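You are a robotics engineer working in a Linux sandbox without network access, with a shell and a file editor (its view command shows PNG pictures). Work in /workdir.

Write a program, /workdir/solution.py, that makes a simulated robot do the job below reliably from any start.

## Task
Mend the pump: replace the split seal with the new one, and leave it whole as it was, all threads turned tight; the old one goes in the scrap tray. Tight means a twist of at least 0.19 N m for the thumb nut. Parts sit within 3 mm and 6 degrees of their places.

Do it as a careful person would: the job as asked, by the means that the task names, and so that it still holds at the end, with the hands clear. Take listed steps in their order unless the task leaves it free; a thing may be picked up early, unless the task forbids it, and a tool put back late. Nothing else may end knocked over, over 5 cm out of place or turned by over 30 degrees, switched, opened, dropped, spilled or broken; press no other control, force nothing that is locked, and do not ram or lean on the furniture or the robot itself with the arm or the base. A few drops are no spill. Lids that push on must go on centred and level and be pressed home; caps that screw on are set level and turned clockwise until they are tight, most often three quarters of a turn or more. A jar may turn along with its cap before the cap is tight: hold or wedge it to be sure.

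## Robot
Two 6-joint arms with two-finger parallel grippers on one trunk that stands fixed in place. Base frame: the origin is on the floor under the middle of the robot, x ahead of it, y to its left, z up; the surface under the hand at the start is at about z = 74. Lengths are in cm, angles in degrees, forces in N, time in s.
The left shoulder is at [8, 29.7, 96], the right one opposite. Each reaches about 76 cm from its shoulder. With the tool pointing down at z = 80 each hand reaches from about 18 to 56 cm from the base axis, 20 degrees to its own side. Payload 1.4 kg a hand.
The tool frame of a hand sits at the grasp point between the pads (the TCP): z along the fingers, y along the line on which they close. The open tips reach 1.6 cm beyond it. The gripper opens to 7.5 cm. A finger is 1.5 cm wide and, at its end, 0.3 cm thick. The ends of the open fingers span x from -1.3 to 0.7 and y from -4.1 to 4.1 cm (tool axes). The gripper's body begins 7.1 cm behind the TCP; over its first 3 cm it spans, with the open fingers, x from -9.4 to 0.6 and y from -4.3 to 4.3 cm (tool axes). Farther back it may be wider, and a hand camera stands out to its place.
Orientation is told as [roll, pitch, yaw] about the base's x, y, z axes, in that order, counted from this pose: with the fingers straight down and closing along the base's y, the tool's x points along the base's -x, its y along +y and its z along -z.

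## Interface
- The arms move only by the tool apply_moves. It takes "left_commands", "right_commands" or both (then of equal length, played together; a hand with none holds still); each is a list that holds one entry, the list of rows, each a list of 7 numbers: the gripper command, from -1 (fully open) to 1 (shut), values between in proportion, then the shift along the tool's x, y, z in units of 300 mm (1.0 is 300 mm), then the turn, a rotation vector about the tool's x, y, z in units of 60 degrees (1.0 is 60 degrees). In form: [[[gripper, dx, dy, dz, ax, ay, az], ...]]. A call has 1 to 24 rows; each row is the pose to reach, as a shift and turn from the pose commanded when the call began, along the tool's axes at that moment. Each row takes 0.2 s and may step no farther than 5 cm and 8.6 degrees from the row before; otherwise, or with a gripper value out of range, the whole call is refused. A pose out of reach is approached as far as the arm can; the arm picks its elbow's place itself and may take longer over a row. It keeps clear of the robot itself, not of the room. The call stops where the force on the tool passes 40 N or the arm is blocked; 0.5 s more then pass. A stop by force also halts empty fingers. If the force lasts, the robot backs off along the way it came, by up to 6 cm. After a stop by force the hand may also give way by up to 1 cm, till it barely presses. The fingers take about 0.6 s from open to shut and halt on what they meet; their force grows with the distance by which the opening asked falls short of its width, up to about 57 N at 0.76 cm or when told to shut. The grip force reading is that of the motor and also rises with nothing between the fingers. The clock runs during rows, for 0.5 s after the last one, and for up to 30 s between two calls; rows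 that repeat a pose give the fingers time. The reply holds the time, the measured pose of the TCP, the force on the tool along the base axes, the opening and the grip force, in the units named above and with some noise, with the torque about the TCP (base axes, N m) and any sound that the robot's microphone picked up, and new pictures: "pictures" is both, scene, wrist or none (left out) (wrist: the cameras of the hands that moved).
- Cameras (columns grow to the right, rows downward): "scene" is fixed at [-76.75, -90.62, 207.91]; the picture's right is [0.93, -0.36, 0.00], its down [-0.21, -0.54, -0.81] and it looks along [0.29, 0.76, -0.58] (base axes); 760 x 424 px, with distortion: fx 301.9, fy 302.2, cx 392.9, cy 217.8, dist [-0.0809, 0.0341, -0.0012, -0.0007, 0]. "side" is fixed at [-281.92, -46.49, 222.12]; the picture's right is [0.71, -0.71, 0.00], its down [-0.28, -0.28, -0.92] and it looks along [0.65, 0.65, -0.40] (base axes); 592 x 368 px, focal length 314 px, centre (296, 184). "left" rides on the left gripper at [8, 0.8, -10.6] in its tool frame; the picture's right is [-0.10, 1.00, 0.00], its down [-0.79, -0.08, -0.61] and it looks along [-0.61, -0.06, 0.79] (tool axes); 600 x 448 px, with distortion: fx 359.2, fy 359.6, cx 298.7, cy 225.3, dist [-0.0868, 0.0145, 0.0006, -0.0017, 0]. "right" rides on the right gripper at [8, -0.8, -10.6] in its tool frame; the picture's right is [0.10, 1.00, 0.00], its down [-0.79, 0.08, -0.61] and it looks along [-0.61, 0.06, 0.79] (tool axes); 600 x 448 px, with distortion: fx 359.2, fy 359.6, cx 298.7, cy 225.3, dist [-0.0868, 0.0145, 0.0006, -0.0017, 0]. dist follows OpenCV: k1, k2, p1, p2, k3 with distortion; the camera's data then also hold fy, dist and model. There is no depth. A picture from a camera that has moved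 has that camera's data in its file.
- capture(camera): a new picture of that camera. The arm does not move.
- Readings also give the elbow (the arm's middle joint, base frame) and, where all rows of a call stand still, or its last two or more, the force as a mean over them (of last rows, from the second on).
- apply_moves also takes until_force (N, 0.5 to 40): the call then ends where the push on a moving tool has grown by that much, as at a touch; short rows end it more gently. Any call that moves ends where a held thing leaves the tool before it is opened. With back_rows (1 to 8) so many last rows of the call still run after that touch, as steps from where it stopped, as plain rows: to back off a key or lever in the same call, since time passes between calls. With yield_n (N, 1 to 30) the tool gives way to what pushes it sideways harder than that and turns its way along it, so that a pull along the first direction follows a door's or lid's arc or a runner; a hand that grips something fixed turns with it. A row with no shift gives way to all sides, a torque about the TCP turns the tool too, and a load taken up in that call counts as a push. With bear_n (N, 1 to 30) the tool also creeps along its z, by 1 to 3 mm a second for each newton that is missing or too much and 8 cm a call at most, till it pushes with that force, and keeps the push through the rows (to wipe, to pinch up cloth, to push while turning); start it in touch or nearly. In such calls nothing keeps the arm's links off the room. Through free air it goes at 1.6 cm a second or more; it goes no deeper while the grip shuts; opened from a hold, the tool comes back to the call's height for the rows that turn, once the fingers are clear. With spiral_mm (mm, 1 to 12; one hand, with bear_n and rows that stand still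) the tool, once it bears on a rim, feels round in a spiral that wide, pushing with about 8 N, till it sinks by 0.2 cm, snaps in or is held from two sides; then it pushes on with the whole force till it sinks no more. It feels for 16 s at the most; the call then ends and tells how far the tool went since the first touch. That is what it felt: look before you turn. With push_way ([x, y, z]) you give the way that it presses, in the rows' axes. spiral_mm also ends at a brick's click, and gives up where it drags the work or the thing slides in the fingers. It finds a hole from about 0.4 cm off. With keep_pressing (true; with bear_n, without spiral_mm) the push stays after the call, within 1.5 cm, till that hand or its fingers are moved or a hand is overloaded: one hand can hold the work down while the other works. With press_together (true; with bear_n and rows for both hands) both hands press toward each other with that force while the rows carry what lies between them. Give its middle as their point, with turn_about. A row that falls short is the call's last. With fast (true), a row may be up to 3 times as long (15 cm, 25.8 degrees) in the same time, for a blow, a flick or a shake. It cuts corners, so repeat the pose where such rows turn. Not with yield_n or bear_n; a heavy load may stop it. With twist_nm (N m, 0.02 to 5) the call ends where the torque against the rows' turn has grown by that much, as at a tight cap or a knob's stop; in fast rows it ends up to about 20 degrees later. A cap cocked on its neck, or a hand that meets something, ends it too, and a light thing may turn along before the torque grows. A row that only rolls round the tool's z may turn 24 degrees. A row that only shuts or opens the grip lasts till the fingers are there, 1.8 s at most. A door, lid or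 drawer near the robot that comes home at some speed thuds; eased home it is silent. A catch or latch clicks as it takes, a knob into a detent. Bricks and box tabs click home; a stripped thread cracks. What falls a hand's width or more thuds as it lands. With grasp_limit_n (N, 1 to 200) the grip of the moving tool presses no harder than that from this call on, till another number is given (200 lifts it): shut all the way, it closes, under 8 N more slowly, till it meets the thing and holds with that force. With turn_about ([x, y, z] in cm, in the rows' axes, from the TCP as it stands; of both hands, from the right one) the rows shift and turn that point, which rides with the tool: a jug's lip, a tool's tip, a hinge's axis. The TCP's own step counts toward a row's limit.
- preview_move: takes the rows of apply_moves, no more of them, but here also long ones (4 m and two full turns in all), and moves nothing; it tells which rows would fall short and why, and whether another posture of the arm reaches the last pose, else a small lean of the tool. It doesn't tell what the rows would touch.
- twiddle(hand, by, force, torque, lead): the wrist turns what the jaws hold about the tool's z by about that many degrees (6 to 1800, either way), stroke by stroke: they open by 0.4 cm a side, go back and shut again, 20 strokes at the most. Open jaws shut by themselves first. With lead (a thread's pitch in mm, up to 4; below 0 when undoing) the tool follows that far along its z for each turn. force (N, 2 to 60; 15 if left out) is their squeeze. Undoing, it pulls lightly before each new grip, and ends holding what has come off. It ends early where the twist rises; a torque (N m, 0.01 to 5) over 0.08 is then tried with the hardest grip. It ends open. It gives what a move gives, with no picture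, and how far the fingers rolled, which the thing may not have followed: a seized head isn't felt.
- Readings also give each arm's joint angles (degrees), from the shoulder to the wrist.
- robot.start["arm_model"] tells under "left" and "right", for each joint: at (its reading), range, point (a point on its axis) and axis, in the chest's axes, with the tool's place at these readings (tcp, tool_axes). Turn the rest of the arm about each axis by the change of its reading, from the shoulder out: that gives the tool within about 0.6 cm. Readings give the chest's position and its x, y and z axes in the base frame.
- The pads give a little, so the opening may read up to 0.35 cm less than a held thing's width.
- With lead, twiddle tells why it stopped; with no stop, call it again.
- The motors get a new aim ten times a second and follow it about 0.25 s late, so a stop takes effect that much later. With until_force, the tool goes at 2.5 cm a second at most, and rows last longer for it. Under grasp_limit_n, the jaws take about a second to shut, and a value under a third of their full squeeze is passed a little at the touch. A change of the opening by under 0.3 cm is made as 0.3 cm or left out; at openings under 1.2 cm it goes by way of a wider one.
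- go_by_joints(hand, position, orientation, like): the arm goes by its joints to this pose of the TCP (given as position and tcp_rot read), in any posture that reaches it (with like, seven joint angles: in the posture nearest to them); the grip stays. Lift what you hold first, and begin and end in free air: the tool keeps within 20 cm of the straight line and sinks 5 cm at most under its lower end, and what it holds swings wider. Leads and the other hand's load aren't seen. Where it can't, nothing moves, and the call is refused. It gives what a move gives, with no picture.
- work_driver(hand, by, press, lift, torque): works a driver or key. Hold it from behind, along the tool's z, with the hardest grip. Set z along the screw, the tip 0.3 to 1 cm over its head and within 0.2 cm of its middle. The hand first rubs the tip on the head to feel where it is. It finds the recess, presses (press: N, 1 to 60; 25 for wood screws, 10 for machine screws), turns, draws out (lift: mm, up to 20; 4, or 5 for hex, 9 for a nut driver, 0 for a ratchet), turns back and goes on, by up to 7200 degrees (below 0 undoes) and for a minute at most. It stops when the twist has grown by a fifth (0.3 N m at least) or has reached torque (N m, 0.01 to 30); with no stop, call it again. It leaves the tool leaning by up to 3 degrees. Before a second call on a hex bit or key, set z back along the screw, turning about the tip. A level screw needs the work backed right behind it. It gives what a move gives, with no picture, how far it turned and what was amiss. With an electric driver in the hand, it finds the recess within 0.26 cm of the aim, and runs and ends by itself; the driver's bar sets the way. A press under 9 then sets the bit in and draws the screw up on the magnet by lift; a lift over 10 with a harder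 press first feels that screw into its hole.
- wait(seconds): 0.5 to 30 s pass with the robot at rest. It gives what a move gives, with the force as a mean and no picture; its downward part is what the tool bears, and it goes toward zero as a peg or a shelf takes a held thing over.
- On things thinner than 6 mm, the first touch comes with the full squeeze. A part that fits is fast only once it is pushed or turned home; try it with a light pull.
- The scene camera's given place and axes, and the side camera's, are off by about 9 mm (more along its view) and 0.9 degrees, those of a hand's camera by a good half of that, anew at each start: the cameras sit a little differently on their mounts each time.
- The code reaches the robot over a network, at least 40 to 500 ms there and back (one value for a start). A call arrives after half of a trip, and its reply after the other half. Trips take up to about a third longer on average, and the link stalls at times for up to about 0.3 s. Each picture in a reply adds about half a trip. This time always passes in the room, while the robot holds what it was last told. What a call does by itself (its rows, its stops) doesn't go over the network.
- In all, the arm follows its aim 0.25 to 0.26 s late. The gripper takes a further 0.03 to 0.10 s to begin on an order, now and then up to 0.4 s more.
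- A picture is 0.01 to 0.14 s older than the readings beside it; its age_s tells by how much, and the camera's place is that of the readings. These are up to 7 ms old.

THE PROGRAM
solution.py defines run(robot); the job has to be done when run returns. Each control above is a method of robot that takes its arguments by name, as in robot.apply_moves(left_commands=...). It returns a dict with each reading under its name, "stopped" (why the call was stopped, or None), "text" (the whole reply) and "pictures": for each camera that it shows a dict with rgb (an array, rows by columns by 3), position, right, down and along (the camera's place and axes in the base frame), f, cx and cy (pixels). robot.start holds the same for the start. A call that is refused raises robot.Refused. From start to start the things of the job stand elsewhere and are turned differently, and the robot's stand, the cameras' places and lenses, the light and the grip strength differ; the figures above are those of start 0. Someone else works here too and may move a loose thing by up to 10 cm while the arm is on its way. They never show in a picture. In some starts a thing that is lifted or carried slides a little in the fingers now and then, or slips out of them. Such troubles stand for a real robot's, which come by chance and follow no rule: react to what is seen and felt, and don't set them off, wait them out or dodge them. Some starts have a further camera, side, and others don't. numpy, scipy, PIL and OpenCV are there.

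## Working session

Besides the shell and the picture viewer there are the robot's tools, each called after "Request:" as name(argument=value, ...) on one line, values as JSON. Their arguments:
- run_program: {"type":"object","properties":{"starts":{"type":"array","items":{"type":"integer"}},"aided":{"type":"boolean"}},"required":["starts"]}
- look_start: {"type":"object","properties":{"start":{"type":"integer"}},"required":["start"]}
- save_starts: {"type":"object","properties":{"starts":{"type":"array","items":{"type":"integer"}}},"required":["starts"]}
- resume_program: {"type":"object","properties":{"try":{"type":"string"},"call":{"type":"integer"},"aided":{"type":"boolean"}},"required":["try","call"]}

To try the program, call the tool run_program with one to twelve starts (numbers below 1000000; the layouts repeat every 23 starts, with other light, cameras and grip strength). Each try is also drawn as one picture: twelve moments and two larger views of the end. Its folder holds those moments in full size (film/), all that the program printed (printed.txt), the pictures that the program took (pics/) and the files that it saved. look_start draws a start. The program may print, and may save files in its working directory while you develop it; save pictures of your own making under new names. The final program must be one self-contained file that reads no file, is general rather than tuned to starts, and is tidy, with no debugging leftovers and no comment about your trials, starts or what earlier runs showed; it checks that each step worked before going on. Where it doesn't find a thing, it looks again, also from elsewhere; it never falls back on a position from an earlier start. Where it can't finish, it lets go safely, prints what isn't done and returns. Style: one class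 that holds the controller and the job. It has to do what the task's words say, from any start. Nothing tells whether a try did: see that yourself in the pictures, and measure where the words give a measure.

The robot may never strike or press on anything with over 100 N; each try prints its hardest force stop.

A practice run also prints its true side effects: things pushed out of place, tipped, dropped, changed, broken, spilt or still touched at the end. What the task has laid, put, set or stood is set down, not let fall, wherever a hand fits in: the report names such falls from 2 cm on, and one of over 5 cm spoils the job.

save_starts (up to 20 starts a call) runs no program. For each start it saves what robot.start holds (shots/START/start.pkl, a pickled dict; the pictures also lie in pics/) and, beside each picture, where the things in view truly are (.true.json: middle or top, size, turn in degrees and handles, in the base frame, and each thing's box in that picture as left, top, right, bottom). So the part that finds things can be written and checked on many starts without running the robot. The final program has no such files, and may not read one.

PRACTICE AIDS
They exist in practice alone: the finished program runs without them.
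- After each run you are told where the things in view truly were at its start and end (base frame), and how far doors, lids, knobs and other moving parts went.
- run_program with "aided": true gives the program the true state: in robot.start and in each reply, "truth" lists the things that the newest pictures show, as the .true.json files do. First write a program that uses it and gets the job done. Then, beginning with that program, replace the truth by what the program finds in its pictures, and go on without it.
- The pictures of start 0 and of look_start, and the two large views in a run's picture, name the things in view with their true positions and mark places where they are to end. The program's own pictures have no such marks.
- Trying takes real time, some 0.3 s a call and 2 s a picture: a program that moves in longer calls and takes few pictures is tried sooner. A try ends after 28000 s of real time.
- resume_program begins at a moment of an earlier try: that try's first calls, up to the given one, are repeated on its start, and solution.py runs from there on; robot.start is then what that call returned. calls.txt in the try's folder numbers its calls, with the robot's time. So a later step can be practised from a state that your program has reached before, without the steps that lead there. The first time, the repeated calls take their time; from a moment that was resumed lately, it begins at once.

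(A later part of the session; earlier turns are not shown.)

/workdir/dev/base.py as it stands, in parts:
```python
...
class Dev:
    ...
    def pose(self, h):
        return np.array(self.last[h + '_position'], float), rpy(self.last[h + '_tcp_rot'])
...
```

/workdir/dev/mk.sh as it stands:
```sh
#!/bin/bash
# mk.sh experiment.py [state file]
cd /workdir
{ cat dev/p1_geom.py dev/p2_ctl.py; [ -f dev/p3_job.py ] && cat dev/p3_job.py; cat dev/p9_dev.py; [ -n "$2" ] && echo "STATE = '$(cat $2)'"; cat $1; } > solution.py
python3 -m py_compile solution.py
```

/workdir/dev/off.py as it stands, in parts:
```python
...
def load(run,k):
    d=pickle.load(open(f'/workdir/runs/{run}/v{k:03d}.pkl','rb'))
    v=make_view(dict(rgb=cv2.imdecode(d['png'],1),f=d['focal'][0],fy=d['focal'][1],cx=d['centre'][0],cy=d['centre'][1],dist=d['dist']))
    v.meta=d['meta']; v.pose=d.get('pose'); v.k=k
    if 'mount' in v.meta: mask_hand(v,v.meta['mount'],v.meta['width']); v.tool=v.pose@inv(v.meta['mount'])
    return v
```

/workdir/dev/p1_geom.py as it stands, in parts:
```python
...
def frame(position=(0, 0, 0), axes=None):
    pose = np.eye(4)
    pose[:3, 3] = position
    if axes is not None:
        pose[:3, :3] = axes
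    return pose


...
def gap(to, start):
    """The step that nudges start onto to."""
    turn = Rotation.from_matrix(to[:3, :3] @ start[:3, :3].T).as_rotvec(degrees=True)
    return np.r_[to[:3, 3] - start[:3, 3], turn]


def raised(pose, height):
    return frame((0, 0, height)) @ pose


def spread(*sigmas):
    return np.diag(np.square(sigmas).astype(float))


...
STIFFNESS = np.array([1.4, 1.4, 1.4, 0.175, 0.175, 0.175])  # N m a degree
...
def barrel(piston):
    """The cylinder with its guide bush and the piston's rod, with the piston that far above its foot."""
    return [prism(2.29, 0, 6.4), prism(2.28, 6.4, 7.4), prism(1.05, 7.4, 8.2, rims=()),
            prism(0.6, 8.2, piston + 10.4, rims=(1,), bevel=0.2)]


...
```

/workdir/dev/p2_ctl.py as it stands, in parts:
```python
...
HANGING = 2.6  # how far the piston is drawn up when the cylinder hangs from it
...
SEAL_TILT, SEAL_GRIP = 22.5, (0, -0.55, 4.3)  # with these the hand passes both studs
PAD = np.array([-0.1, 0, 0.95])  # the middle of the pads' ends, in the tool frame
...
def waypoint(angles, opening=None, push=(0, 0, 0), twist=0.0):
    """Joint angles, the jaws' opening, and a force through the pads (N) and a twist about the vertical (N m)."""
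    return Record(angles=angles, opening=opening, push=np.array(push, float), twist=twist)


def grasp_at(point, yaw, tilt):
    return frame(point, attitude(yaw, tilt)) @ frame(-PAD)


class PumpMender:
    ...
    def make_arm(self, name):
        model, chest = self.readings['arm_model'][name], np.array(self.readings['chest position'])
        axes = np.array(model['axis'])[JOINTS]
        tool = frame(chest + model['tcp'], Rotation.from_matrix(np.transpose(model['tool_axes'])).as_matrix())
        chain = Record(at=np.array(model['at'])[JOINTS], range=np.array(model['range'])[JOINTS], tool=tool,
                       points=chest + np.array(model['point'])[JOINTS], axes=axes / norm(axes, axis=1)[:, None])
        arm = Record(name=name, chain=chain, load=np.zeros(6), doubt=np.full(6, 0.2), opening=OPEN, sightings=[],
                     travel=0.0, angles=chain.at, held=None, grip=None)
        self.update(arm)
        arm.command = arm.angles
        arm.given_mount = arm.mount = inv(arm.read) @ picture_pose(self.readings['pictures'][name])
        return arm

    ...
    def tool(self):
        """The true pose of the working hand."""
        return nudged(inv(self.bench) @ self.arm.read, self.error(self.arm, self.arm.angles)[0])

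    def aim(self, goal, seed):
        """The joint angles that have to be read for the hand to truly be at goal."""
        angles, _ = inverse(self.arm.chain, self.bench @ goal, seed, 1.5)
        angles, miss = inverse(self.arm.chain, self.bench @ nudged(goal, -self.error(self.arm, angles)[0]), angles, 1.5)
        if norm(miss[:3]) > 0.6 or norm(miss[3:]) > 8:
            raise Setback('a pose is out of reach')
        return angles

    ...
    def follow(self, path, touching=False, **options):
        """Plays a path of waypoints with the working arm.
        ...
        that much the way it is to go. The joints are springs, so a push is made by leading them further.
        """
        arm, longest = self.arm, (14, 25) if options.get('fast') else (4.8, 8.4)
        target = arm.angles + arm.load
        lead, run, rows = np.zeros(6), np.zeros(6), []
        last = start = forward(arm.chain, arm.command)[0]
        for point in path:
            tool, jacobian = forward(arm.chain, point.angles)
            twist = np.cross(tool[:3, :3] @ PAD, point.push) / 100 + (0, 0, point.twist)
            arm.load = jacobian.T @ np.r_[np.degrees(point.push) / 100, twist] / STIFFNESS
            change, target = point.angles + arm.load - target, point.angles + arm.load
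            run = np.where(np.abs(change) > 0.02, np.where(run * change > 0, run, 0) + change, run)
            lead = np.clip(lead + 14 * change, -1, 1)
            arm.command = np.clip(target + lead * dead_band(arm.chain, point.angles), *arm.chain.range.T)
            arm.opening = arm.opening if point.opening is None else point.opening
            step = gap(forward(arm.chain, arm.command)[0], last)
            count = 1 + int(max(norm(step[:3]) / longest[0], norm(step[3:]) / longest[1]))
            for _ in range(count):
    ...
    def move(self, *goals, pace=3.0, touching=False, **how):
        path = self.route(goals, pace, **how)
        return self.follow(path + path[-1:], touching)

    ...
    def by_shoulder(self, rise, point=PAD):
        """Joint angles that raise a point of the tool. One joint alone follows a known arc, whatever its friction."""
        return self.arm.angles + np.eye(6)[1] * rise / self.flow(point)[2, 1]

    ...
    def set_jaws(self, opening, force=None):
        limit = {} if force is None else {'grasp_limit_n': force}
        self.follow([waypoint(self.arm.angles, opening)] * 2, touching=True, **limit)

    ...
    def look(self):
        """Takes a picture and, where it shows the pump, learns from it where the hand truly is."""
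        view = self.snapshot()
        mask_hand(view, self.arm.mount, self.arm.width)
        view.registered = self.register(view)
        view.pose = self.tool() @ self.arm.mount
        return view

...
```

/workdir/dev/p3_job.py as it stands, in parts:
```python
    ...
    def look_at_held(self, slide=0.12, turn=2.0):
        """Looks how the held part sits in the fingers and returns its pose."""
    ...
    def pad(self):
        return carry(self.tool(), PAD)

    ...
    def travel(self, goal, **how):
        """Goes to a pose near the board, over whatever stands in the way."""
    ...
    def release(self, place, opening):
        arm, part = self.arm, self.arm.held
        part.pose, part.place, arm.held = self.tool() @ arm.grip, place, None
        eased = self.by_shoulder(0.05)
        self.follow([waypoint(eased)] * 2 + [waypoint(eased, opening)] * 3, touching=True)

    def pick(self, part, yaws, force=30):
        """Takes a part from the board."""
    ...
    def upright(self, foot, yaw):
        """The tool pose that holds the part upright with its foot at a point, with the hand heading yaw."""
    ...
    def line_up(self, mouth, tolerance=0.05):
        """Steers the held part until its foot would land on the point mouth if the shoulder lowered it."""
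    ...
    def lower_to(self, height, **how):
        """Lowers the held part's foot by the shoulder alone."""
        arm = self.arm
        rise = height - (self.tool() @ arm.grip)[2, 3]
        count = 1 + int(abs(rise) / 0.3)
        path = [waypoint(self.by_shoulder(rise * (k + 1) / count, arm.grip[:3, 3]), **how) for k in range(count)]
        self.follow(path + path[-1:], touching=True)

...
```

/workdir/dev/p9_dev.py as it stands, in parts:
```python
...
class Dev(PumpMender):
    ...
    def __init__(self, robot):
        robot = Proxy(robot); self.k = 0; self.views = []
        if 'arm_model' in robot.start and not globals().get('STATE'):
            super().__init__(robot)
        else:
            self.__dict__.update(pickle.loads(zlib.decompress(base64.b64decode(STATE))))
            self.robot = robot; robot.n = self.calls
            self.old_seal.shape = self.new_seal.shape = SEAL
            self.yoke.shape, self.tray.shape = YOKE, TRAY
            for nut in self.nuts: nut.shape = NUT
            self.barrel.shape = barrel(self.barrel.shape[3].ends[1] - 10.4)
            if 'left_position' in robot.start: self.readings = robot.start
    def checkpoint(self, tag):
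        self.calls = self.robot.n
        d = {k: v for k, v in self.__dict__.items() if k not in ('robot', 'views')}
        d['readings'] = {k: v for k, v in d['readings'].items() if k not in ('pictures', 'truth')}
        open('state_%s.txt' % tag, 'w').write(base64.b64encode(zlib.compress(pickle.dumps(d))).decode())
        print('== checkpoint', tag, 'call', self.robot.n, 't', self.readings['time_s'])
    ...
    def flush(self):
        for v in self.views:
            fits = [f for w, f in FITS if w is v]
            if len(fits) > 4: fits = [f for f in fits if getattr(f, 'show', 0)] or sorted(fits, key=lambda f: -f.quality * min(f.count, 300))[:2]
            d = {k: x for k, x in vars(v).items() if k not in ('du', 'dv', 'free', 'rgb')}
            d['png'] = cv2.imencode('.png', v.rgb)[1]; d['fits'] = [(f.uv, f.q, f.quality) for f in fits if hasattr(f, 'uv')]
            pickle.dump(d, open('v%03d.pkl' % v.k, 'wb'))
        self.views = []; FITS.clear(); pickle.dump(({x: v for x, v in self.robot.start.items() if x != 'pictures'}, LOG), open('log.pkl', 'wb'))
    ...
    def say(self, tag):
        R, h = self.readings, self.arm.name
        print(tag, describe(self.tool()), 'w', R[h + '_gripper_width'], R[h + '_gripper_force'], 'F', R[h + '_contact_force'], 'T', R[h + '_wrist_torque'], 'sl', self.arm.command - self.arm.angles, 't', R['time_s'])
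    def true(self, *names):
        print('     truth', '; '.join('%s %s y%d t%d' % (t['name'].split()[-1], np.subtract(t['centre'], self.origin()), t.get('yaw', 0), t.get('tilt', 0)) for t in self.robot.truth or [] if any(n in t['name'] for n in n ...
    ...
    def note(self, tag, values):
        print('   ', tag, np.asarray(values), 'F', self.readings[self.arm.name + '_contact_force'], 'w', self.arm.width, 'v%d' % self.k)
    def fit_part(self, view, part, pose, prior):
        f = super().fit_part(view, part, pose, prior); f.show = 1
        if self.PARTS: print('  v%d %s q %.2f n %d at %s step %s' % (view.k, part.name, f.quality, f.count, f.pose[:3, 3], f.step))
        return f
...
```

View /workdir/pics/s.png

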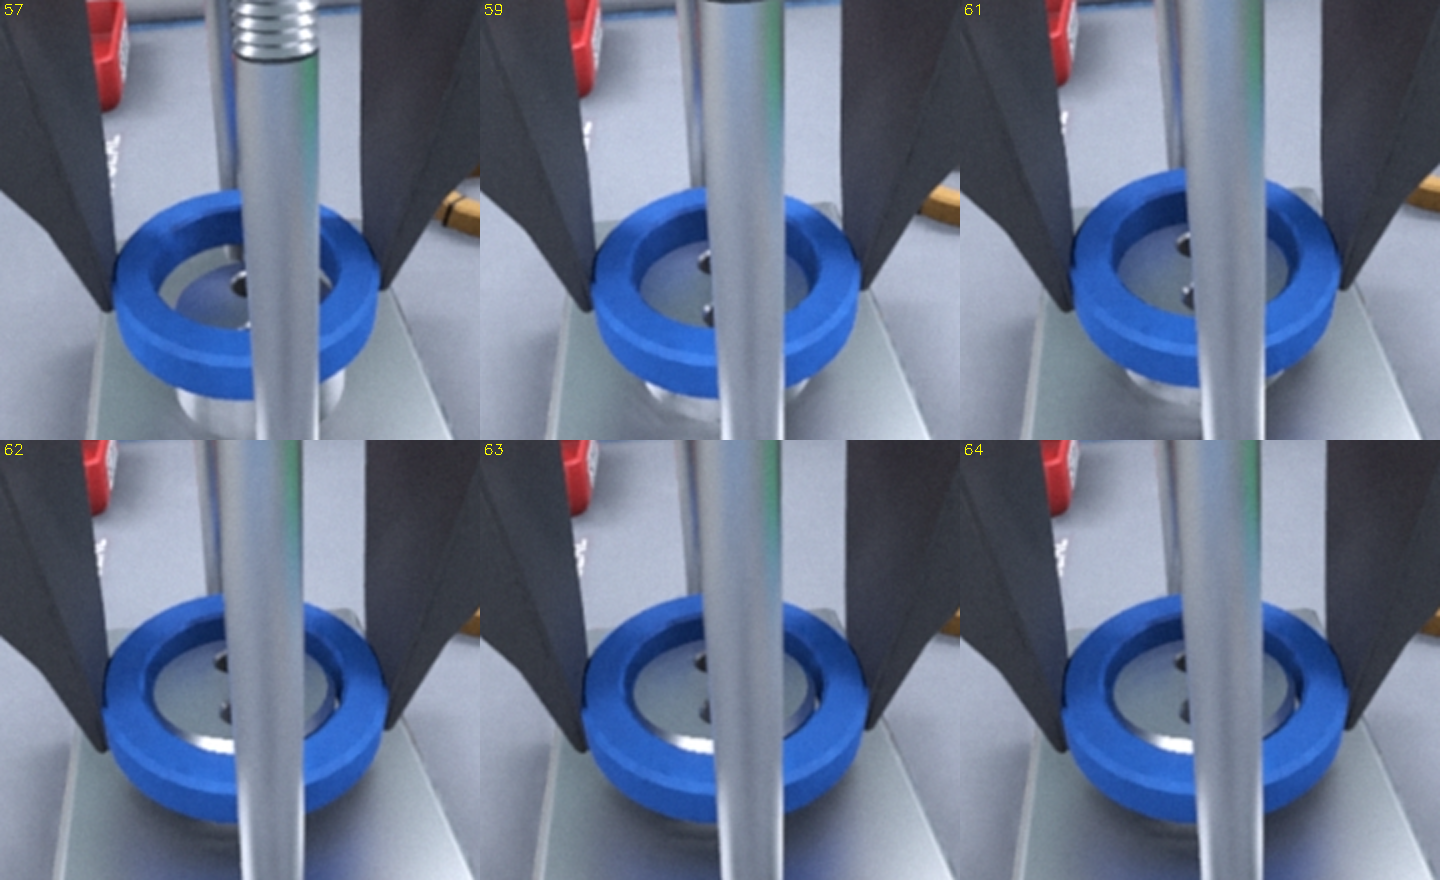

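```bash
cd /workdir; cat > dev/e18.py <<'E'
def run(robot):
    d = Dev(robot); d.VERBOSE = False; d.PARTS = True; arm = d.arm; part = d.new_seal
    try:
        d.follow([waypoint(d.by_shoulder(0.05))] * 2, touching=True)
        d.release('pump', 6.2); d.true('new', 'block')
        def see():
            part.place = None
            fit = d.fit_part(d.look(), part, part.pose, spread(0.08, 0.08, 0.3, 4, 4, 1))
            part.pose, part.place = fit.pose, 'pump'
            d.note('seal', np.r_[d.pad(), fit.pose[:3, 3], fit.pose[:2, 2] * 57.3]); d.true('new', 'block')
        see()
        d.move(grasp_at((0, -.45, part.pose[2, 3] + 2.6), -90, SEAL_TILT), pace=1)
        d.set_jaws(4.1); see()
        d.move(grasp_at((0, -.45, part.pose[2, 3] + 2.2), -90, SEAL_TILT), pace=1); see()
        for push in (0, 4, 8, 12, 16, 20):
            goal = d.aim(grasp_at((0, -.45, 5.0), -90, SEAL_TILT), arm.angles)
            d.follow([waypoint(goal, push=(0, 0, -push))] * 3, touching=True); d.say('push %d' % push)
            see()
        d.move(grasp_at((0, -.45, 6.5), -90, SEAL_TILT), pace=1, touching=True); see()
        d.move(grasp_at((0, -.45, 16.5), -90, 20)); see()
        d.checkpoint('sealed')
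    finally:
        d.flush()
E
dev/mk.sh dev/e18.py runs/020_start0/state_pressed.txt
```

```text
(no output)
```

Request:
resume_program(try="020_start0", call=173, aided=true)

```text
start 0: the program ran to its end; ended at 337 s after 24 calls; force stops 0; side effects: none; picture: runs/021_start0/film.png
truly, at the start (base frame, cm): new seal middle [52.9, 2.8, 75.3], turned 132.0 degrees; pump cylinder middle [49.0, 16.0, 82.2], turned -90.0 degrees; pump piston middle [49.0, 16.0, 85.0], turned -90.0 degrees; stroke spacer middle [49.0, 16.0, 82.2], turned -90.0 degrees; guide bush middle [49.0, 16.0, 86.0], turned -90.0 degrees; pump yoke middle [49.0, 16.0, 86.9], turned -90.0 degrees; thumb nut middle [49.0, 20.5, 88.2], turned -90.0 degrees; split seal middle [49.0, 16.0, 78.5], turned -90.0 degrees; scrap tray top [58.0, -10.5, 75.2], turned -90.0 degrees; orange cloth middle [44.4, -32.3, 76.5], its own corners [[53.0, -29.8, 74.5], [51.2, -36.8, 74.5], [47.8, -36.5, 75.0], [38.3, -24.0, 74.5]], 26% lying open; cloth tray middle [46.0, -32.5, 75.2], turned -90.0 degrees; scrap tray middle [58.0, -10.5, 76.2], turned -90.0 degrees; valve block middle [49.0, 16.0, 81.8], turned -90.0 degrees; service board middle [49.0, 16.0, 74.4], turned -90.0 degrees
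truly, at the end (base frame, cm): new seal middle [48.7, 16.3, 78.5], turned 74.0 degrees; pump cylinder middle [40.7, 29.0, 78.0], turned -90.0 degrees; guide bush middle [40.8, 29.0, 81.8], turned -90.0 degrees; pump yoke middle [49.8, 32.9, 75.3], turned -90.0 degrees; split seal middle [39.0, 5.7, 75.3], turned -30.0 degrees; scrap tray top [58.0, -10.5, 75.2], turned -90.0 degrees; valve block middle [48.7, 16.1, 81.8], turned -90.0 degrees; service board middle [49.0, 16.0, 74.4], turned -90.0 degrees; pump leaflet middle [76.4, 16.3, 87.3], turned -90.0 degrees; orange cloth middle [44.4, -32.3, 76.5], its own corners [[53.0, -29.8, 74.5], [51.2, -36.8, 74.5], [47.8, -36.5, 75.0], [38.3, -24.0, 74.5]], 26% lying open; cloth tray middle [46.0, -32.5, 75.2], turned -90.0 degrees; scrap tray middle [58.0, -10.5, 76.2], turned -90.0 degrees; pink mailer front wall middle [45.0, 23.7, 50.1], turned to 0.0 degrees (shut 90.0, open 0.0)
truly, parts that move: pink mailer front wall turns from 90 (shut) to 0 (open) degrees: 0 at the start, 0 to 0 on the way, 0 at the end
ll 0.7 w 4.0 0.4 F [-1.3, 0.5, 8.9] T [-0.01, 0.14, -0.01] sl [ 0.06  3.44  1.42 -0.51  1.6   0.36] t 326.9
  v69 new seal q 0.70 n 98 at [-0.06  0.24  4.29] step [-0.01 -0.03 -0.08  1.93 -0.31  0.  ]
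    seal [ 0.19 -0.72  6.25 -0.06  0.24  4.29 -0.17  0.57] F [-1.3, 0.5, 8.9] w 4.0 v69
     truth seal [0.  0.1 4.6] y75 t2; block [0. 0. 7.] y-90 t0
push 8 [ 0.34 -0.03  6.76] yaw -90.1 tilt 22.9 roll 0.6 w 4.0 1.0 F [-0.1, -0.4, 11.5] T [0.0, 0.13, 0.05] sl [-0.08  4.37  2.13  0.29  2.19 -0.29] t 328.4
  v70 new seal q 0.73 n 100 at [-0.04  0.32  4.11] step [ 0.02  0.08 -0.18  3.93 -0.36 -0.  ]
    seal [ 0.22 -0.68  6.05 -0.04  0.32  4.11 -0.53 -3.36] F [-0.1, -0.4, 11.5] w 4.0 v70
     truth seal [0.  0.1 4.5] y75 t3; block [0. 0. 7.] y-90 t0
push 12 [ 0.25 -0.04  6.1 ] yaw -90.2 tilt 22.5 roll 0.3 w 4.0 0.5 F [2.0, -2.2, 13.5] T [-0.04, 0.16, 0.03] sl [-0.2   4.77  2.72  2.56  2.53 -0.05] t 329.9
  v71 new seal q 0.62 n 98 at [-0.06  0.37  3.45] step [-0.02  0.05 -0.66  0.4   0.13  0.  ]
    seal [ 0.2  -0.68  5.35 -0.06  0.37  3.45 -0.4  -3.76] F [2.0, -2.2, 13.5] w 4.0 v71
     truth seal [0.  0.1 3.8] y74 t2; block [0. 0. 7.] y-90 t0
push 16 [ 0.23 -0.05  5.99] yaw -89.9 tilt 22.3 roll -0.1 w 3.98 0.3 F [-1.2, -0.3, 17.1] T [-0.03, 0.2, -0.03] sl [-0.21  5.68  3.64  2.85  3.04  0.68] t 331.3
  v72 new seal q 0.68 n 87 at [-0.07  0.35  3.34] step [-0.01 -0.02 -0.11 -2.19  0.61  0.  ]
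    seal [ 0.21 -0.66  5.25 -0.07  0.35  3.34  0.21 -1.57] F [-1.2, -0.3, 17.1] w 3.98 v72
     truth seal [0.  0.2 3.7] y74 t0; block [0. 0. 7.] y-90 t0
push 20 [ 0.12 -0.05  5.82] yaw -90.0 tilt 22.1 roll -0.3 w 3.98 0.1 F [3.0, -1.7, 21.0] T [-0.03, 0.44, 0.0] sl [-0.28  6.71  4.34  3.29  3.63 -0.01] t 332.8
  v73 new seal q 0.67 n 84 at [-0.3   0.38  3.13] step [-0.23  0.03 -0.21 -0.52  0.17  0.  ]
    seal [-0.02 -0.63  5.02 -0.3   0.38  3.13  0.38 -1.05] F [3.0, -1.7, 21.0] w 3.98 v73
     truth seal [0.  0.2 3.7] y74 t0; block [0. 0. 7.] y-90 t0
  v74 new seal q 0.69 n 96 at [-0.04  0.28  3.6 ] step [ 0.27 -0.1   0.48 -0.03 -0.23  0.  ]
    seal [ 0.02 -0.66  6.69 -0.04  0.28  3.6   0.15 -1.01] F [0.5, 0.2, -1.5] w 3.98 v74
     truth seal [0.  0.2 3.7] y74 t0; block [0. 0. 7.] y-90 t0
  v75 new seal q 0.83 n 68 at [-0.03  0.29  3.51] step [ 0.    0.   -0.09 -2.38 -0.53  0.01]
    seal [ 0.17 -0.46 16.83 -0.03  0.29  3.51 -0.39  1.37] F [-0.3, 0.9, -2.9] w 3.98 v75
     truth seal [0.  0.2 3.7] y74 t0; block [0. 0. 7.] y-90 t0
== checkpoint sealed call 197 t 336.4
```

```bash
cd /workdir; cat > dev/e19.py <<'E'
def run(robot):
    d = Dev(robot); d.VERBOSE = True; d.PARTS = True; arm = d.arm; part = d.barrel
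    try:
        d.new_seal.pose = d.new_seal.seat
        part.pad = 9.3
        d.pick(part, [0], 40); d.say('picked'); d.true('cyl', 'piston')
        start = d.tool()
        part.shape, arm.grip = barrel(HANGING), arm.grip @ frame((0, 0, -HANGING))
        d.move(raised(start, HANGING + 2), pace=1, touching=True); print(gap(d.look_at_held(.3, 2), np.eye(4))); d.true('cyl', 'piston')
        d.move(d.upright((-8, 0, 6.6), 0)); print(gap(d.look_at_held(.2, 2), np.eye(4))); d.true('cyl', 'piston', 'block')
        d.move(d.upright((0, 0, 6.6), 0), pace=2); print(gap(d.look_at_held(), np.eye(4))); d.true('cyl', 'piston', 'block')
        d.move(d.upright((0, 0, 5.7), 0), pace=1)
        d.checkpoint('barrelover')
        d.line_up(np.array([0, 0, 5.0]), .1); d.true('cyl', 'piston', 'block')
        for z in (4.6, 4.0):
            d.lower_to(z); p = d.look_at_held(.2, 2); d.note('down', np.r_[p[:3, 3], p[:2, 2] * 57.3]); d.true('cyl', 'piston', 'block')
        d.checkpoint('barrelon')
    finally:
        d.flush()
E
dev/mk.sh dev/e19.py runs/021_start0/state_sealed.txt
```

```text
(no output)
```

Request:
resume_program(try="021_start0", call=197, aided=true)

```text
start 0: the program ran to its end; ended at 364 s after 30 calls; force stops 0; side effects: pmp piston is still touched; picture: runs/022_start0/film.png
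truly, at the start (base frame, cm): new seal middle [52.9, 2.8, 75.3], turned 132.0 degrees; pump cylinder middle [49.0, 16.0, 82.2], turned -90.0 degrees; pump piston middle [49.0, 16.0, 85.0], turned -90.0 degrees; stroke spacer middle [49.0, 16.0, 82.2], turned -90.0 degrees; guide bush middle [49.0, 16.0, 86.0], turned -90.0 degrees; pump yoke middle [49.0, 16.0, 86.9], turned -90.0 degrees; thumb nut middle [49.0, 20.5, 88.2], turned -90.0 degrees; split seal middle [49.0, 16.0, 78.5], turned -90.0 degrees; scrap tray top [58.0, -10.5, 75.2], turned -90.0 degrees; orange cloth middle [44.4, -32.3, 76.5], its own corners [[53.0, -29.8, 74.5], [51.2, -36.8, 74.5], [47.8, -36.5, 75.0], [38.3, -24.0, 74.5]], 26% lying open; cloth tray middle [46.0, -32.5, 75.2], turned -90.0 degrees; scrap tray middle [58.0, -10.5, 76.2], turned -90.0 degrees; valve block middle [49.0, 16.0, 81.8], turned -90.0 degrees; service board middle [49.0, 16.0, 74.4], turned -90.0 degrees
truly, at the end (base frame, cm): new seal middle [48.7, 16.3, 78.5], turned 74.0 degrees; pump cylinder middle [48.7, 16.2, 82.2], turned -91.0 degrees; pump piston middle [48.9, 16.1, 86.8], turned -91.0 degrees; guide bush middle [48.8, 16.1, 86.0], turned -91.0 degrees; pump yoke middle [49.8, 32.9, 75.3], turned -90.0 degrees; split seal middle [39.0, 5.7, 75.3], turned -30.0 degrees; scrap tray top [58.0, -10.5, 75.2], turned -90.0 degrees; valve block middle [48.7, 16.1, 81.8], turned -90.0 degrees; service board middle [49.0, 16.0, 74.4], turned -90.0 degrees; pump leaflet middle [76.4, 16.3, 87.3], turned -90.0 degrees; orange cloth middle [44.4, -32.3, 76.5], its own corners [[53.0, -29.8, 74.5], [51.2, -36.8, 74.5], [47.8, -36.5, 75.0], [38.3, -24.0, 74.5]], 26% lying open; cloth tray middle [46.0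, -32.5, 75.2], turned -90.0 degrees; scrap tray middle [58.0, -10.5, 76.2], turned -90.0 degrees; pink mailer front wall middle [45.0, 23.7, 50.1], turned to 0.0 degrees (shut 90.0, open 0.0)
truly, parts that move: pink mailer front wall turns from 90 (shut) to 0 (open) degrees: 0 at the start, 0 to 0 on the way, 0 at the end
9  0.07] sd [0.04 0.03 0.04 0.11 0.17 0.18]
  v82 cylinder q 0.69 n 246 at [-0.56  0.04  5.15] step [-0.08 -0.03  0.03 -0.43 -0.02  0.01]
    line [ 0.62 -0.06  0.    0.15  0.94  0.11] F [5.0, -1.3, -1.6] w 1.12 v82
  v83 reg True q 0.52 n 375 step [ 0.02 -0.04 -0.01 -0.09 -0.01  0.05] sd [0.04 0.02 0.03 0.1  0.16 0.17]
  v83 cylinder q 0.68 n 246 at [-0.18  0.01  5.13] step [ 0.01  0.    0.    0.03 -0.05  0.  ]
    line [ 0.22 -0.03  0.    0.13  0.34  0.12] F [-0.1, -0.6, -2.2] w 1.12 v83
  v84 reg True q 0.51 n 375 step [ 0.02 -0.01 -0.01 -0.01 -0.01  0.05] sd [0.03 0.02 0.03 0.09 0.15 0.16]
  v84 cylinder q 0.68 n 246 at [-0.17  0.    5.12] step [-0.   -0.01 -0.01 -0.02  0.04  0.  ]
    line [ 0.21 -0.01  0.    0.12  0.39  0.15] F [0.1, -0.5, -1.7] w 1.12 v84
  v85 reg True q 0.52 n 375 step [ 0.01 -0.01 -0.   -0.01 -0.01  0.03] sd [0.03 0.02 0.03 0.09 0.14 0.15]
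  v85 cylinder q 0.69 n 246 at [-0.17  0.    5.12] step [-0.01  0.    0.    0.02  0.03  0.  ]
    line [ 0.21 -0.01  0.    0.12  0.41  0.12] F [-0.2, -0.3, -3.4] w 1.12 v85
  v86 reg True q 0.53 n 375 step [ 0.01 -0.01 -0.01 -0.   -0.01  0.03] sd [0.03 0.02 0.03 0.08 0.13 0.14]
  v86 cylinder q 0.69 n 246 at [-0.16  0.    5.11] step [ 0.01 -0.   -0.    0.   -0.06 -0.  ]
    line [ 0.2  -0.01  0.    0.11  0.35  0.11] F [0.9, 0.0, -3.5] w 1.12 v86
  v87 reg True q 0.53 n 375 step [ 0.01 -0.01 -0.01 -0.01 -0.01  0.01] sd [0.03 0.02 0.03 0.08 0.13 0.14]
  v87 cylinder q 0.69 n 246 at [-0.16  0.    5.1 ] step [ 0.01  0.   -0.01  0.01 -0.01 -0.  ]
    line [ 0.19 -0.01  0.    0.1   0.34  0.1 ] F [1.2, -0.4, -3.1] w 1.12 v87
     truth cylinder [-0.1  0.1  8.3] y-91 t1; piston [ 0.   0.  12.8] y-91 t2; block [0. 0. 7.] y-90 t0
  v88 reg True q 0.52 n 378 step [ 0.04 -0.04  0.02 -0.02 -0.07  0.02] sd [0.03 0.02 0.03 0.09 0.13 0.14]
  v88 cylinder q 0.68 n 246 at [-0.13  0.03  4.81] step [ 0.04  0.   -0.01 -0.01 -0.54 -0.01]
    down [-0.13  0.03  4.81  0.11  0.08] F [-3.6, 0.7, -2.7] w 1.12 v88
     truth cylinder [-0.1  0.1  8. ] y-91 t1; piston [ 0.1  0.  12.6] y-91 t2; block [0. 0. 7.] y-90 t0
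  v89 reg True q 0.53 n 386 step [ 0.04 -0.02  0.02  0.02 -0.04  0.  ] sd [0.03 0.02 0.03 0.09 0.14 0.14]
  v89 cylinder q 0.68 n 247 at [-0.05 -0.    4.24] step [-0.   -0.01  0.05 -0.16  0.04  0.01]
    down [-0.05 -0.    4.24  0.6   0.03] F [-1.8, 1.8, -0.6] w 1.12 v89
     truth cylinder [0.  0.1 7.4] y-91 t1; piston [ 0.2  0.  12. ] y-91 t3; block [0. 0. 7.] y-90 t0
== checkpoint barrelon call 227 t 364.2
```

```bash
cd /workdir; cat runs/022_start0/printed.txt | cut -c1-200
```

```text
  v76 reg True q 0.61 n 729 step [ 0.15 -0.19  0.07 -0.45 -0.36  0.02] sd [0.07 0.04 0.08 0.18 0.23 0.18]
  v76 cylinder q 0.62 n 228 at [-7.95 12.83 -0.05] step [ 0.14 -0.16 -0.03 -0.3  -0.09  0.03]
  v77 reg True q 0.60 n 672 step [ 0.09 -0.08 -0.04  0.04  0.    0.07] sd [0.07 0.04 0.08 0.18 0.22 0.19]
  v77 cylinder q 0.60 n 255 at [-7.98 12.81 -0.02] step [-0.03 -0.02  0.03  0.06  0.5  -0.06]
  v78 reg True q 0.59 n 607 step [ 0.06 -0.1   0.03  0.01  0.02 -0.02] sd [0.07 0.04 0.08 0.18 0.22 0.19]
  v78 cylinder q 0.61 n 254 at [-8.02 12.82 -0.04] step [-0.04  0.01 -0.02  0.29  0.6  -0.03]
    grip [ 1.12 36.1 ] F [-0.3, 0.9, 0.9] w 1.12 v78
picked [-8.33 12.64 10.21] yaw -0.2 tilt 19.8 roll 0.0 w 1.12 36.1 F [-0.3, 0.9, 0.9] T [0.03, -0.02, -0.02] sl [-0.13 -0.04  0.02  0.02 -0.06  0.06] t 345.9
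     truth cylinder [-8.  12.9  3.2] y-90 t0; piston [-7.9 12.8  5.5] y-90 t0
  v79 reg True q 0.61 n 734 step [ 0.05  0.04 -0.09  0.08  0.09  0.23] sd [0.06 0.04 0.08 0.16 0.21 0.17]
  v79 cylinder q 0.60 n 255 at [-8.88 12.41  1.47] step [ 0.42 -0.16  0.57  0.12 -1.37 -0.  ]
[-8.88 12.41  1.47 -0.05  1.18 -0.19]
     truth cylinder [-9.  12.5  4.7] y-90 t3; piston [-8.8 12.5  8.9] y-90 t3
  v80 reg True q 0.57 n 473 step [ 0.21 -0.07 -0.02 -0.16 -0.33  0.21] sd [0.07 0.06 0.06 0.14 0.24 0.23]
  v80 cylinder q 0.63 n 249 at [-8.84  0.13  5.71] step [-0.12  0.08 -0.11  0.26 -0.46  0.  ]
[-8.84  0.13  5.71  0.62  1.11 -0.09]
     truth cylinder [-8.8  0.2  8.8] y-90 t4; piston [-8.5  0.1 13.4] y-90 t4; block [0. 0. 7.] y-90 t0
  v81 reg True q 0.53 n 373 step [ 0.15 -0.28 -0.01 -0.22 -0.35  0.04] sd [0.04 0.03 0.04 0.12 0.19 0.2 ]
  v81 cylinder q 0.63 n 247 at [-0.48 -0.09  5.71] step [-0.08 -0.01 -0.11  0.07  1.02  0.01]
[-0.48 -0.09  5.71  0.22  2.24 -0.06]
     truth cylinder [-0.4 -0.1  8.9] y-90 t4; piston [-0.1 -0.1 13.4] y-90 t4; block [0. 0. 7.] y-90 t0
== checkpoint barrelover call 211 t 353.4
  v82 reg True q 0.54 n 385 step [ 0.06 -0.01 -0.08 -0.12 -0.09  0.07] sd [0.04 0.03 0.04 0.11 0.17 0.18]
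  v82 cylinder q 0.69 n 246 at [-0.56  0.04  5.15] step [-0.08 -0.03  0.03 -0.43 -0.02  0.01]
    line [ 0.62 -0.06  0.    0.15  0.94  0.11] F [5.0, -1.3, -1.6] w 1.12 v82
  v83 reg True q 0.52 n 375 step [ 0.02 -0.04 -0.01 -0.09 -0.01  0.05] sd [0.04 0.02 0.03 0.1  0.16 0.17]
  v83 cylinder q 0.68 n 246 at [-0.18  0.01  5.13] step [ 0.01  0.    0.    0.03 -0.05  0.  ]
    line [ 0.22 -0.03  0.    0.13  0.34  0.12] F [-0.1, -0.6, -2.2] w 1.12 v83
  v84 reg True q 0.51 n 375 step [ 0.02 -0.01 -0.01 -0.01 -0.01  0.05] sd [0.03 0.02 0.03 0.09 0.15 0.16]
  v84 cylinder q 0.68 n 246 at [-0.17  0.    5.12] step [-0.   -0.01 -0.01 -0.02  0.04  0.  ]
    line [ 0.21 -0.01  0.    0.12  0.39  0.15] F [0.1, -0.5, -1.7] w 1.12 v84
  v85 reg True q 0.52 n 375 step [ 0.01 -0.01 -0.   -0.01 -0.01  0.03] sd [0.03 0.02 0.03 0.09 0.14 0.15]
  v85 cylinder q 0.69 n 246 at [-0.17  0.    5.12] step [-0.01  0.    0.    0.02  0.03  0.  ]
    line [ 0.21 -0.01  0.    0.12  0.41  0.12] F [-0.2, -0.3, -3.4] w 1.12 v85
  v86 reg True q 0.53 n 375 step [ 0.01 -0.01 -0.01 -0.   -0.01  0.03] sd [0.03 0.02 0.03 0.08 0.13 0.14]
  v86 cylinder q 0.69 n 246 at [-0.16  0.    5.11] step [ 0.01 -0.   -0.    0.   -0.06 -0.  ]
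    line [ 0.2  -0.01  0.    0.11  0.35  0.11] F [0.9, 0.0, -3.5] w 1.12 v86
  v87 reg True q 0.53 n 375 step [ 0.01 -0.01 -0.01 -0.01 -0.01  0.01] sd [0.03 0.02 0.03 0.08 0.13 0.14]
  v87 cylinder q 0.69 n 246 at [-0.16  0.    5.1 ] step [ 0.01  0.   -0.01  0.01 -0.01 -0.  ]
    line [ 0.19 -0.01  0.    0.1   0.34  0.1 ] F [1.2, -0.4, -3.1] w 1.12 v87
     truth cylinder [-0.1  0.1  8.3] y-91 t1; piston [ 0.   0.  12.8] y-91 t2; block [0. 0. 7.] y-90 t0
  v88 reg True q 0.52 n 378 step [ 0.04 -0.04  0.02 -0.02 -0.07  0.02] sd [0.03 0.02 0.03 0.09 0.13 0.14]
  v88 cylinder q 0.68 n 246 at [-0.13  0.03  4.81] step [ 0.04  0.   -0.01 -0.01 -0.54 -0.01]
    down [-0.13  0.03  4.81  0.11  0.08] F [-3.6, 0.7, -2.7] w 1.12 v88
     truth cylinder [-0.1  0.1  8. ] y-91 t1; piston [ 0.1  0.  12.6] y-91 t2; block [0. 0. 7.] y-90 t0
  v89 reg True q 0.53 n 386 step [ 0.04 -0.02  0.02  0.02 -0.04  0.  ] sd [0.03 0.02 0.03 0.09 0.14 0.14]
  v89 cylinder q 0.68 n 247 at [-0.05 -0.    4.24] step [-0.   -0.01  0.05 -0.16  0.04  0.01]
    down [-0.05 -0.    4.24  0.6   0.03] F [-1.8, 1.8, -0.6] w 1.12 v89
     truth cylinder [0.  0.1 7.4] y-91 t1; piston [ 0.2  0.  12. ] y-91 t3; block [0. 0. 7.] y-90 t0
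== checkpoint barrelon call 227 t 364.2
```

```bash
cd /workdir; python3 - <<'E'
import pickle,numpy as np
np.set_printoptions(precision=2,suppress=True,linewidth=200)
st,L=pickle.load(open('runs/015_start0/log.pkl','rb'))
for i,(k,kw,r) in enumerate(L):
    if 66<=i<=101 and k=='apply_moves': print(i+1,r['left_position'],r['left_contact_force'],r['left_wrist_torque'],r['left_gripper_width'])
E
cat runs/015_start0/printed.txt | cut -c1-180 | tail -50
```

```text
67 [39.98, 36.85, 80.94] [2.3, 1.3, -2.5] [0.06, -0.11, 0.0] 4.26
69 [49.03, 15.74, 93.57] [-4.0, 1.4, -2.8] [-0.03, -0.05, 0.05] 5.24
71 [48.78, 16.03, 90.37] [0.7, -0.4, 1.4] [0.05, 0.08, 0.07] 5.24
73 [49.01, 16.0, 88.58] [-0.2, -0.3, 1.4] [0.06, 0.04, 0.03] 5.24
75 [49.15, 15.97, 88.5] [-0.9, 0.2, 1.7] [0.02, -0.03, -0.02] 3.36
76 [49.15, 16.08, 91.01] [1.2, -0.5, -1.8] [0.03, -0.05, 0.0] 3.36
77 [49.12, 16.05, 93.98] [-0.4, -0.1, -3.0] [0.04, -0.07, 0.0] 3.36
79 [49.71, 33.47, 79.73] [-3.9, -0.7, 0.6] [-0.05, 0.0, 0.03] 3.36
80 [50.03, 33.28, 77.56] [0.4, 0.6, 0.5] [0.04, 0.07, 0.03] 3.36
81 [49.94, 33.3, 76.73] [-5.3, -0.7, 2.1] [0.06, 0.02, -0.01] 3.36
82 [49.94, 33.26, 76.74] [-0.3, -0.2, 0.4] [0.03, 0.08, -0.06] 4.87
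83 [50.15, 33.29, 80.98] [-0.2, -0.3, -1.2] [0.06, -0.02, 0.02] 4.87
85 [48.86, 15.62, 94.05] [-3.7, 2.3, -1.1] [-0.02, -0.05, -0.03] 3.36
87 [48.63, 15.62, 91.55] [0.4, 0.8, 0.8] [0.06, 0.02, 0.08] 3.36
89 [48.67, 15.73, 89.9] [0.4, -0.4, 2.4] [0.06, 0.09, 0.0] 3.36
91 [48.63, 15.72, 89.76] [-0.6, 0.7, 0.9] [-0.01, 0.02, -0.06] 1.12
92 [47.99, 15.79, 92.79] [-0.2, -0.7, -4.8] [0.01, -0.14, 0.01] 1.12
94 [39.98, 29.33, 88.42] [0.8, -0.9, -1.1] [0.07, 0.04, 0.03] 1.12
96 [40.3, 29.05, 87.36] [-1.7, 1.4, -2.1] [0.03, 0.06, -0.01] 1.12
98 [40.83, 28.81, 84.94] [-1.7, 1.0, 6.7] [-0.06, 0.1, -0.05] 1.12
99 [41.08, 28.8, 85.03] [-0.7, 0.2, 2.0] [0.0, 0.07, -0.01] 3.42
100 [41.66, 28.75, 89.21] [-2.2, 0.3, -2.2] [0.04, -0.06, 0.04] 3.42
102 [49.08, 15.18, 92.14] [1.0, -0.1, 0.6] [0.04, 0.07, 0.03] 6.41
    nut [ 0.05 -4.45 13.    0.62] F [5.0, -2.9, -0.1] w 2.44 v17
    stroke [1330.      0.02    2.44] F [-7.4, 4.7, -5.3] w 2.44 v17
    stroke [1520.      0.03    2.44] F [1.4, 1.3, -1.8] w 2.44 v17
    stroke [1710.      0.09    2.44] F [-8.5, 5.5, -4.6] w 2.44 v17
  v18 right nut q 0.58 n 64 at [ 0.05 -4.44 13.16] step [ 0.05  0.06 -0.06  0.34 -0.07 -0.  ]
    nut [ 0.05 -4.44 13.16  0.58] F [-8.5, 5.5, -4.6] w 2.44 v18
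    stroke [1900.      0.13    2.44] F [-1.1, 1.2, -3.0] w 2.44 v18
    stroke [2090.      0.09    2.46] F [-2.9, 1.0, -1.1] w 2.46 v18
    stroke [2280.      0.38    2.44] F [-5.7, 4.2, -2.3] w 2.44 v18
  v19 right nut q 0.52 n 62 at [ 0.05 -4.52 13.77] step [ 0.05 -0.02  0.06  0.69 -0.21 -0.  ]
    nut [ 0.05 -4.52 13.77  0.52] F [-5.7, 4.2, -2.3] w 2.44 v19
     truth nut [-9.  26.6  0.8] y-141 t0; nut [-0.3 -4.5 17.1] y-87 t0
  v20 right nut q 0.47 n 92 at [-8.91 20.72 -0.22] step [ 0.32 -0.15 -0.03 -0.21 -0.2   0.02]
     truth nut [-9.  26.6  0.8] y-141 t0; nut [-9.2 20.8  0.8] y-157 t0
== checkpoint nuts call 68 t 200.8
  v24 yoke q 0.64 n 170 at [-0.01 -0.04 17.08] step [ 0.12  0.03 -0.03  0.03 -0.34  0.27]
[-0.01 -0.04 17.08]
     truth bush [ 0.   0.  11.2] y-90 t0; yoke [ 0.   0.  17.4] y-90 t0; block [0. 0. 7.] y-90 t0
  v25 yoke q 0.62 n 227 at [ 0.77 16.97  0.05] step [-0.02  0.02  0.2   0.59 -0.71 -0.33]
     truth yoke [ 0.8 16.9  0.5] y-90 t0
== checkpoint yoke call 84 t 222.2
  v29 cylinder q 0.67 n 254 at [-1.    0.25  5.27] step [ 0.12 -0.05 -0.11 -0.81 -0.92  0.02]
[-1.    0.25  5.27 -0.3   1.44  0.03]
     truth cylinder [-1.   0.3  8.5] y-90 t1; piston [-0.8  0.2 13.1] y-90 t2; bush [-0.9  0.3 12.3] y-90 t2; block [0. 0. 7.] y-90 t0
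  v30 cylinder q 0.55 n 258 at [-9.13 13.34  1.06] step [ 0.1   0.   -0.03 -0.03 -0.66 -0.  ]
  v31 cylinder q 0.64 n 258 at [-8.61 13.14  0.  ] step [ 0.16  0.01 -0.03  0.05 -1.15  0.  ]
     truth cylinder [-8.8 13.2  3.3] y-90 t2; piston [-8.7 13.2  7.9] y-90 t3
down [-8.24 12.82  9.91] yaw -0.1 tilt 17.2 roll 1.1 w 1.12 34.6 F [-1.7, 1.0, 6.7] T [-0.06, 0.1, -0.05] sl [-0.1   1.28  1.21 -1.8  -0.02 -0.01] t 240.9
  v32 cylinder q 0.59 n 232 at [-8.1  12.99 -0.02] step [-0.16  0.02 -0.15 -0.57 -0.28 -0.01]
     truth cylinder [-8.3 13.   3.2] y-90 t0; piston [-8.2 13.   5.5] y-90 t0
== checkpoint barrel call 101 t 243.8
  v37 old seal q 0.51 n 112 at [-0.07  0.01  3.66] step [ 0.12  0.16  0.01 -0.63  0.98  0.01]
    seal [-0.07  0.01  3.66] F [-3.1, -0.4, -5.8] w 5.04 v37
  v38 old seal q 0.61 n 124 at [-0.09  0.25  3.95] step [ 0.01  0.08  0.04  0.75 -0.08 -0.02]
    seal [-0.09  0.25  3.95] F [-1.4, -0.3, -8.3] w 5.04 v38
  v39 old seal q 0.56 n 139 at [-0.08  0.24  4.38] step [ 0.02 -0.   -0.01  0.08 -0.63 -0.01]
    seal [-0.08  0.24  4.38] F [0.7, 0.2, -8.6] w 5.04 v39
  v40 old seal q 0.45 n 139 at [-0.15  0.09  4.83] step [-0.12 -0.12 -0.09 -0.29  2.06  0.01]
    seal [-0.15  0.09  4.83] F [2.2, -1.0, -9.9] w 4.82 v40
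     truth seal [0.  0.  5.1] y-91 t1; block [0. 0. 7.] y-90 t0
   [call 119 stopped: stopped in row 5 (left hand): the held thing left the tool; the commanded pose is now the measured one]
   [call 119] stopped in row 5 (left hand): the held thing left the tool; the commanded pose is now the measured one
  v41 new seal q 0.83 n 79 at [  4.09 -13.61  -0.39] step [ 0.13 -0.49 -0.39 -0.76  0.29 -0.03]
  v41 scrap tray q 0.20 n 124 at [  5.16 -26.9    0.08] step [ 0.34  0.29  0.08 -0.34  0.21  0.84]
  v41 scrap tray q 0.75 n 232 at [  9.29 -27.33  -0.46] step [-1.18 -0.41 -0.46  1.09 -0.56  0.21]
True True
     truth seal [  6.4 -14.6   0.5] y132 t0; seal [ 0.3 -0.1  4.8] y-91 t27; tray [ -0.5 -49.9   0.4] y-90 t0; tray [ 11.5 -27.9   1.4] y-90 t0
  v42 old seal q 0.01 n 187 at [ -9.9  -10.97  -0.48] step [-0.01  0.02 -0.02 -0.   -0.    0.  ]
     truth seal [  6.4 -14.6   0.5] y132 t0; seal [ 0.3 -0.1  4.8] y-91 t27
== checkpoint seal call 127 t 276.5
```

```bash
cd /workdir; python3 - <<'E'
p='dev/p2_ctl.py'; s=open(p).read()
s=s.replace("""            twist = np.cross(tool[:3, :3] @ PAD, point.push) / 100 + (0, 0, point.twist)
            arm.load = jacobian.T @ np.r_[np.degrees(point.push) / 100, twist] / STIFFNESS""","""            push = point.push + (0, 0, arm.burden)
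            twist = np.cross(tool[:3, :3] @ PAD, push) / 100 + (0, 0, point.twist)
            arm.load = jacobian.T @ np.r_[np.degrees(push) / 100, twist] / STIFFNESS""")
s=s.replace("travel=0.0, angles=chain.at, held=None, grip=None)","travel=0.0, angles=chain.at, held=None, grip=None, burden=0.0)")
open(p,'w').write(s)
p='dev/p9_dev.py'; s=open(p).read()
s=s.replace("            self.yoke.shape, self.tray.shape","            for a in self.arms.values(): a.burden = getattr(a, 'burden', 0.)\n            self.yoke.shape, self.tray.shape")
open(p,'w').write(s)
E
cat > dev/e20.py <<'E'
def run(robot):
    d = Dev(robot); d.VERBOSE = False; d.PARTS = True; arm = d.arm; part = d.barrel
    try:
        d.move(grasp_at((0, 0, 4.2 + .8 + 9.3 - .1), 0, 20), pace=.6, touching=True); d.say('down'); d.true('piston')
        d.release('pump', 3.4); part.shape, part.pose = barrel(.8), part.seat
        d.move(raised(d.tool(), 3), pace=1.5); d.look(); d.true('cyl', 'piston', 'block')
        d.checkpoint('barreldone')
        part = d.yoke
        d.pick(part, [-90], 30); d.say('picked'); d.true('yoke')
        d.move(raised(d.tool(), 3), pace=1.5); print(gap(d.look_at_held(.2, 2), np.eye(4))); d.true('yoke')
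        d.travel(d.upright((0, 0, 16.8), -90)); print(gap(d.look_at_held(), np.eye(4))); d.true('yoke', 'block')
        d.move(d.upright((0, 0, 16.), -90), pace=1); print(gap(d.look_at_held(), np.eye(4))); d.true('yoke', 'block')
        d.move(d.upright((0, 0, 14.8), -90), pace=1); d.PARTS = False
        d.checkpoint('yokeover')
        d.line_up(np.array([0, 0, 14.0]), .08); d.true('yoke', 'block')
        for z in (13.5, 13.0, 12.4, 11.8, 11.3):
            d.lower_to(z); p = d.look_at_held(.1, 3); d.note('down', np.r_[gap(p, np.eye(4))]); d.true('yoke', 'block', 'bush')
        d.checkpoint('yokeon')
    finally:
        d.flush()
E
dev/mk.sh dev/e20.py runs/022_start0/state_barrelon.txt
```

```text
(no output)
```

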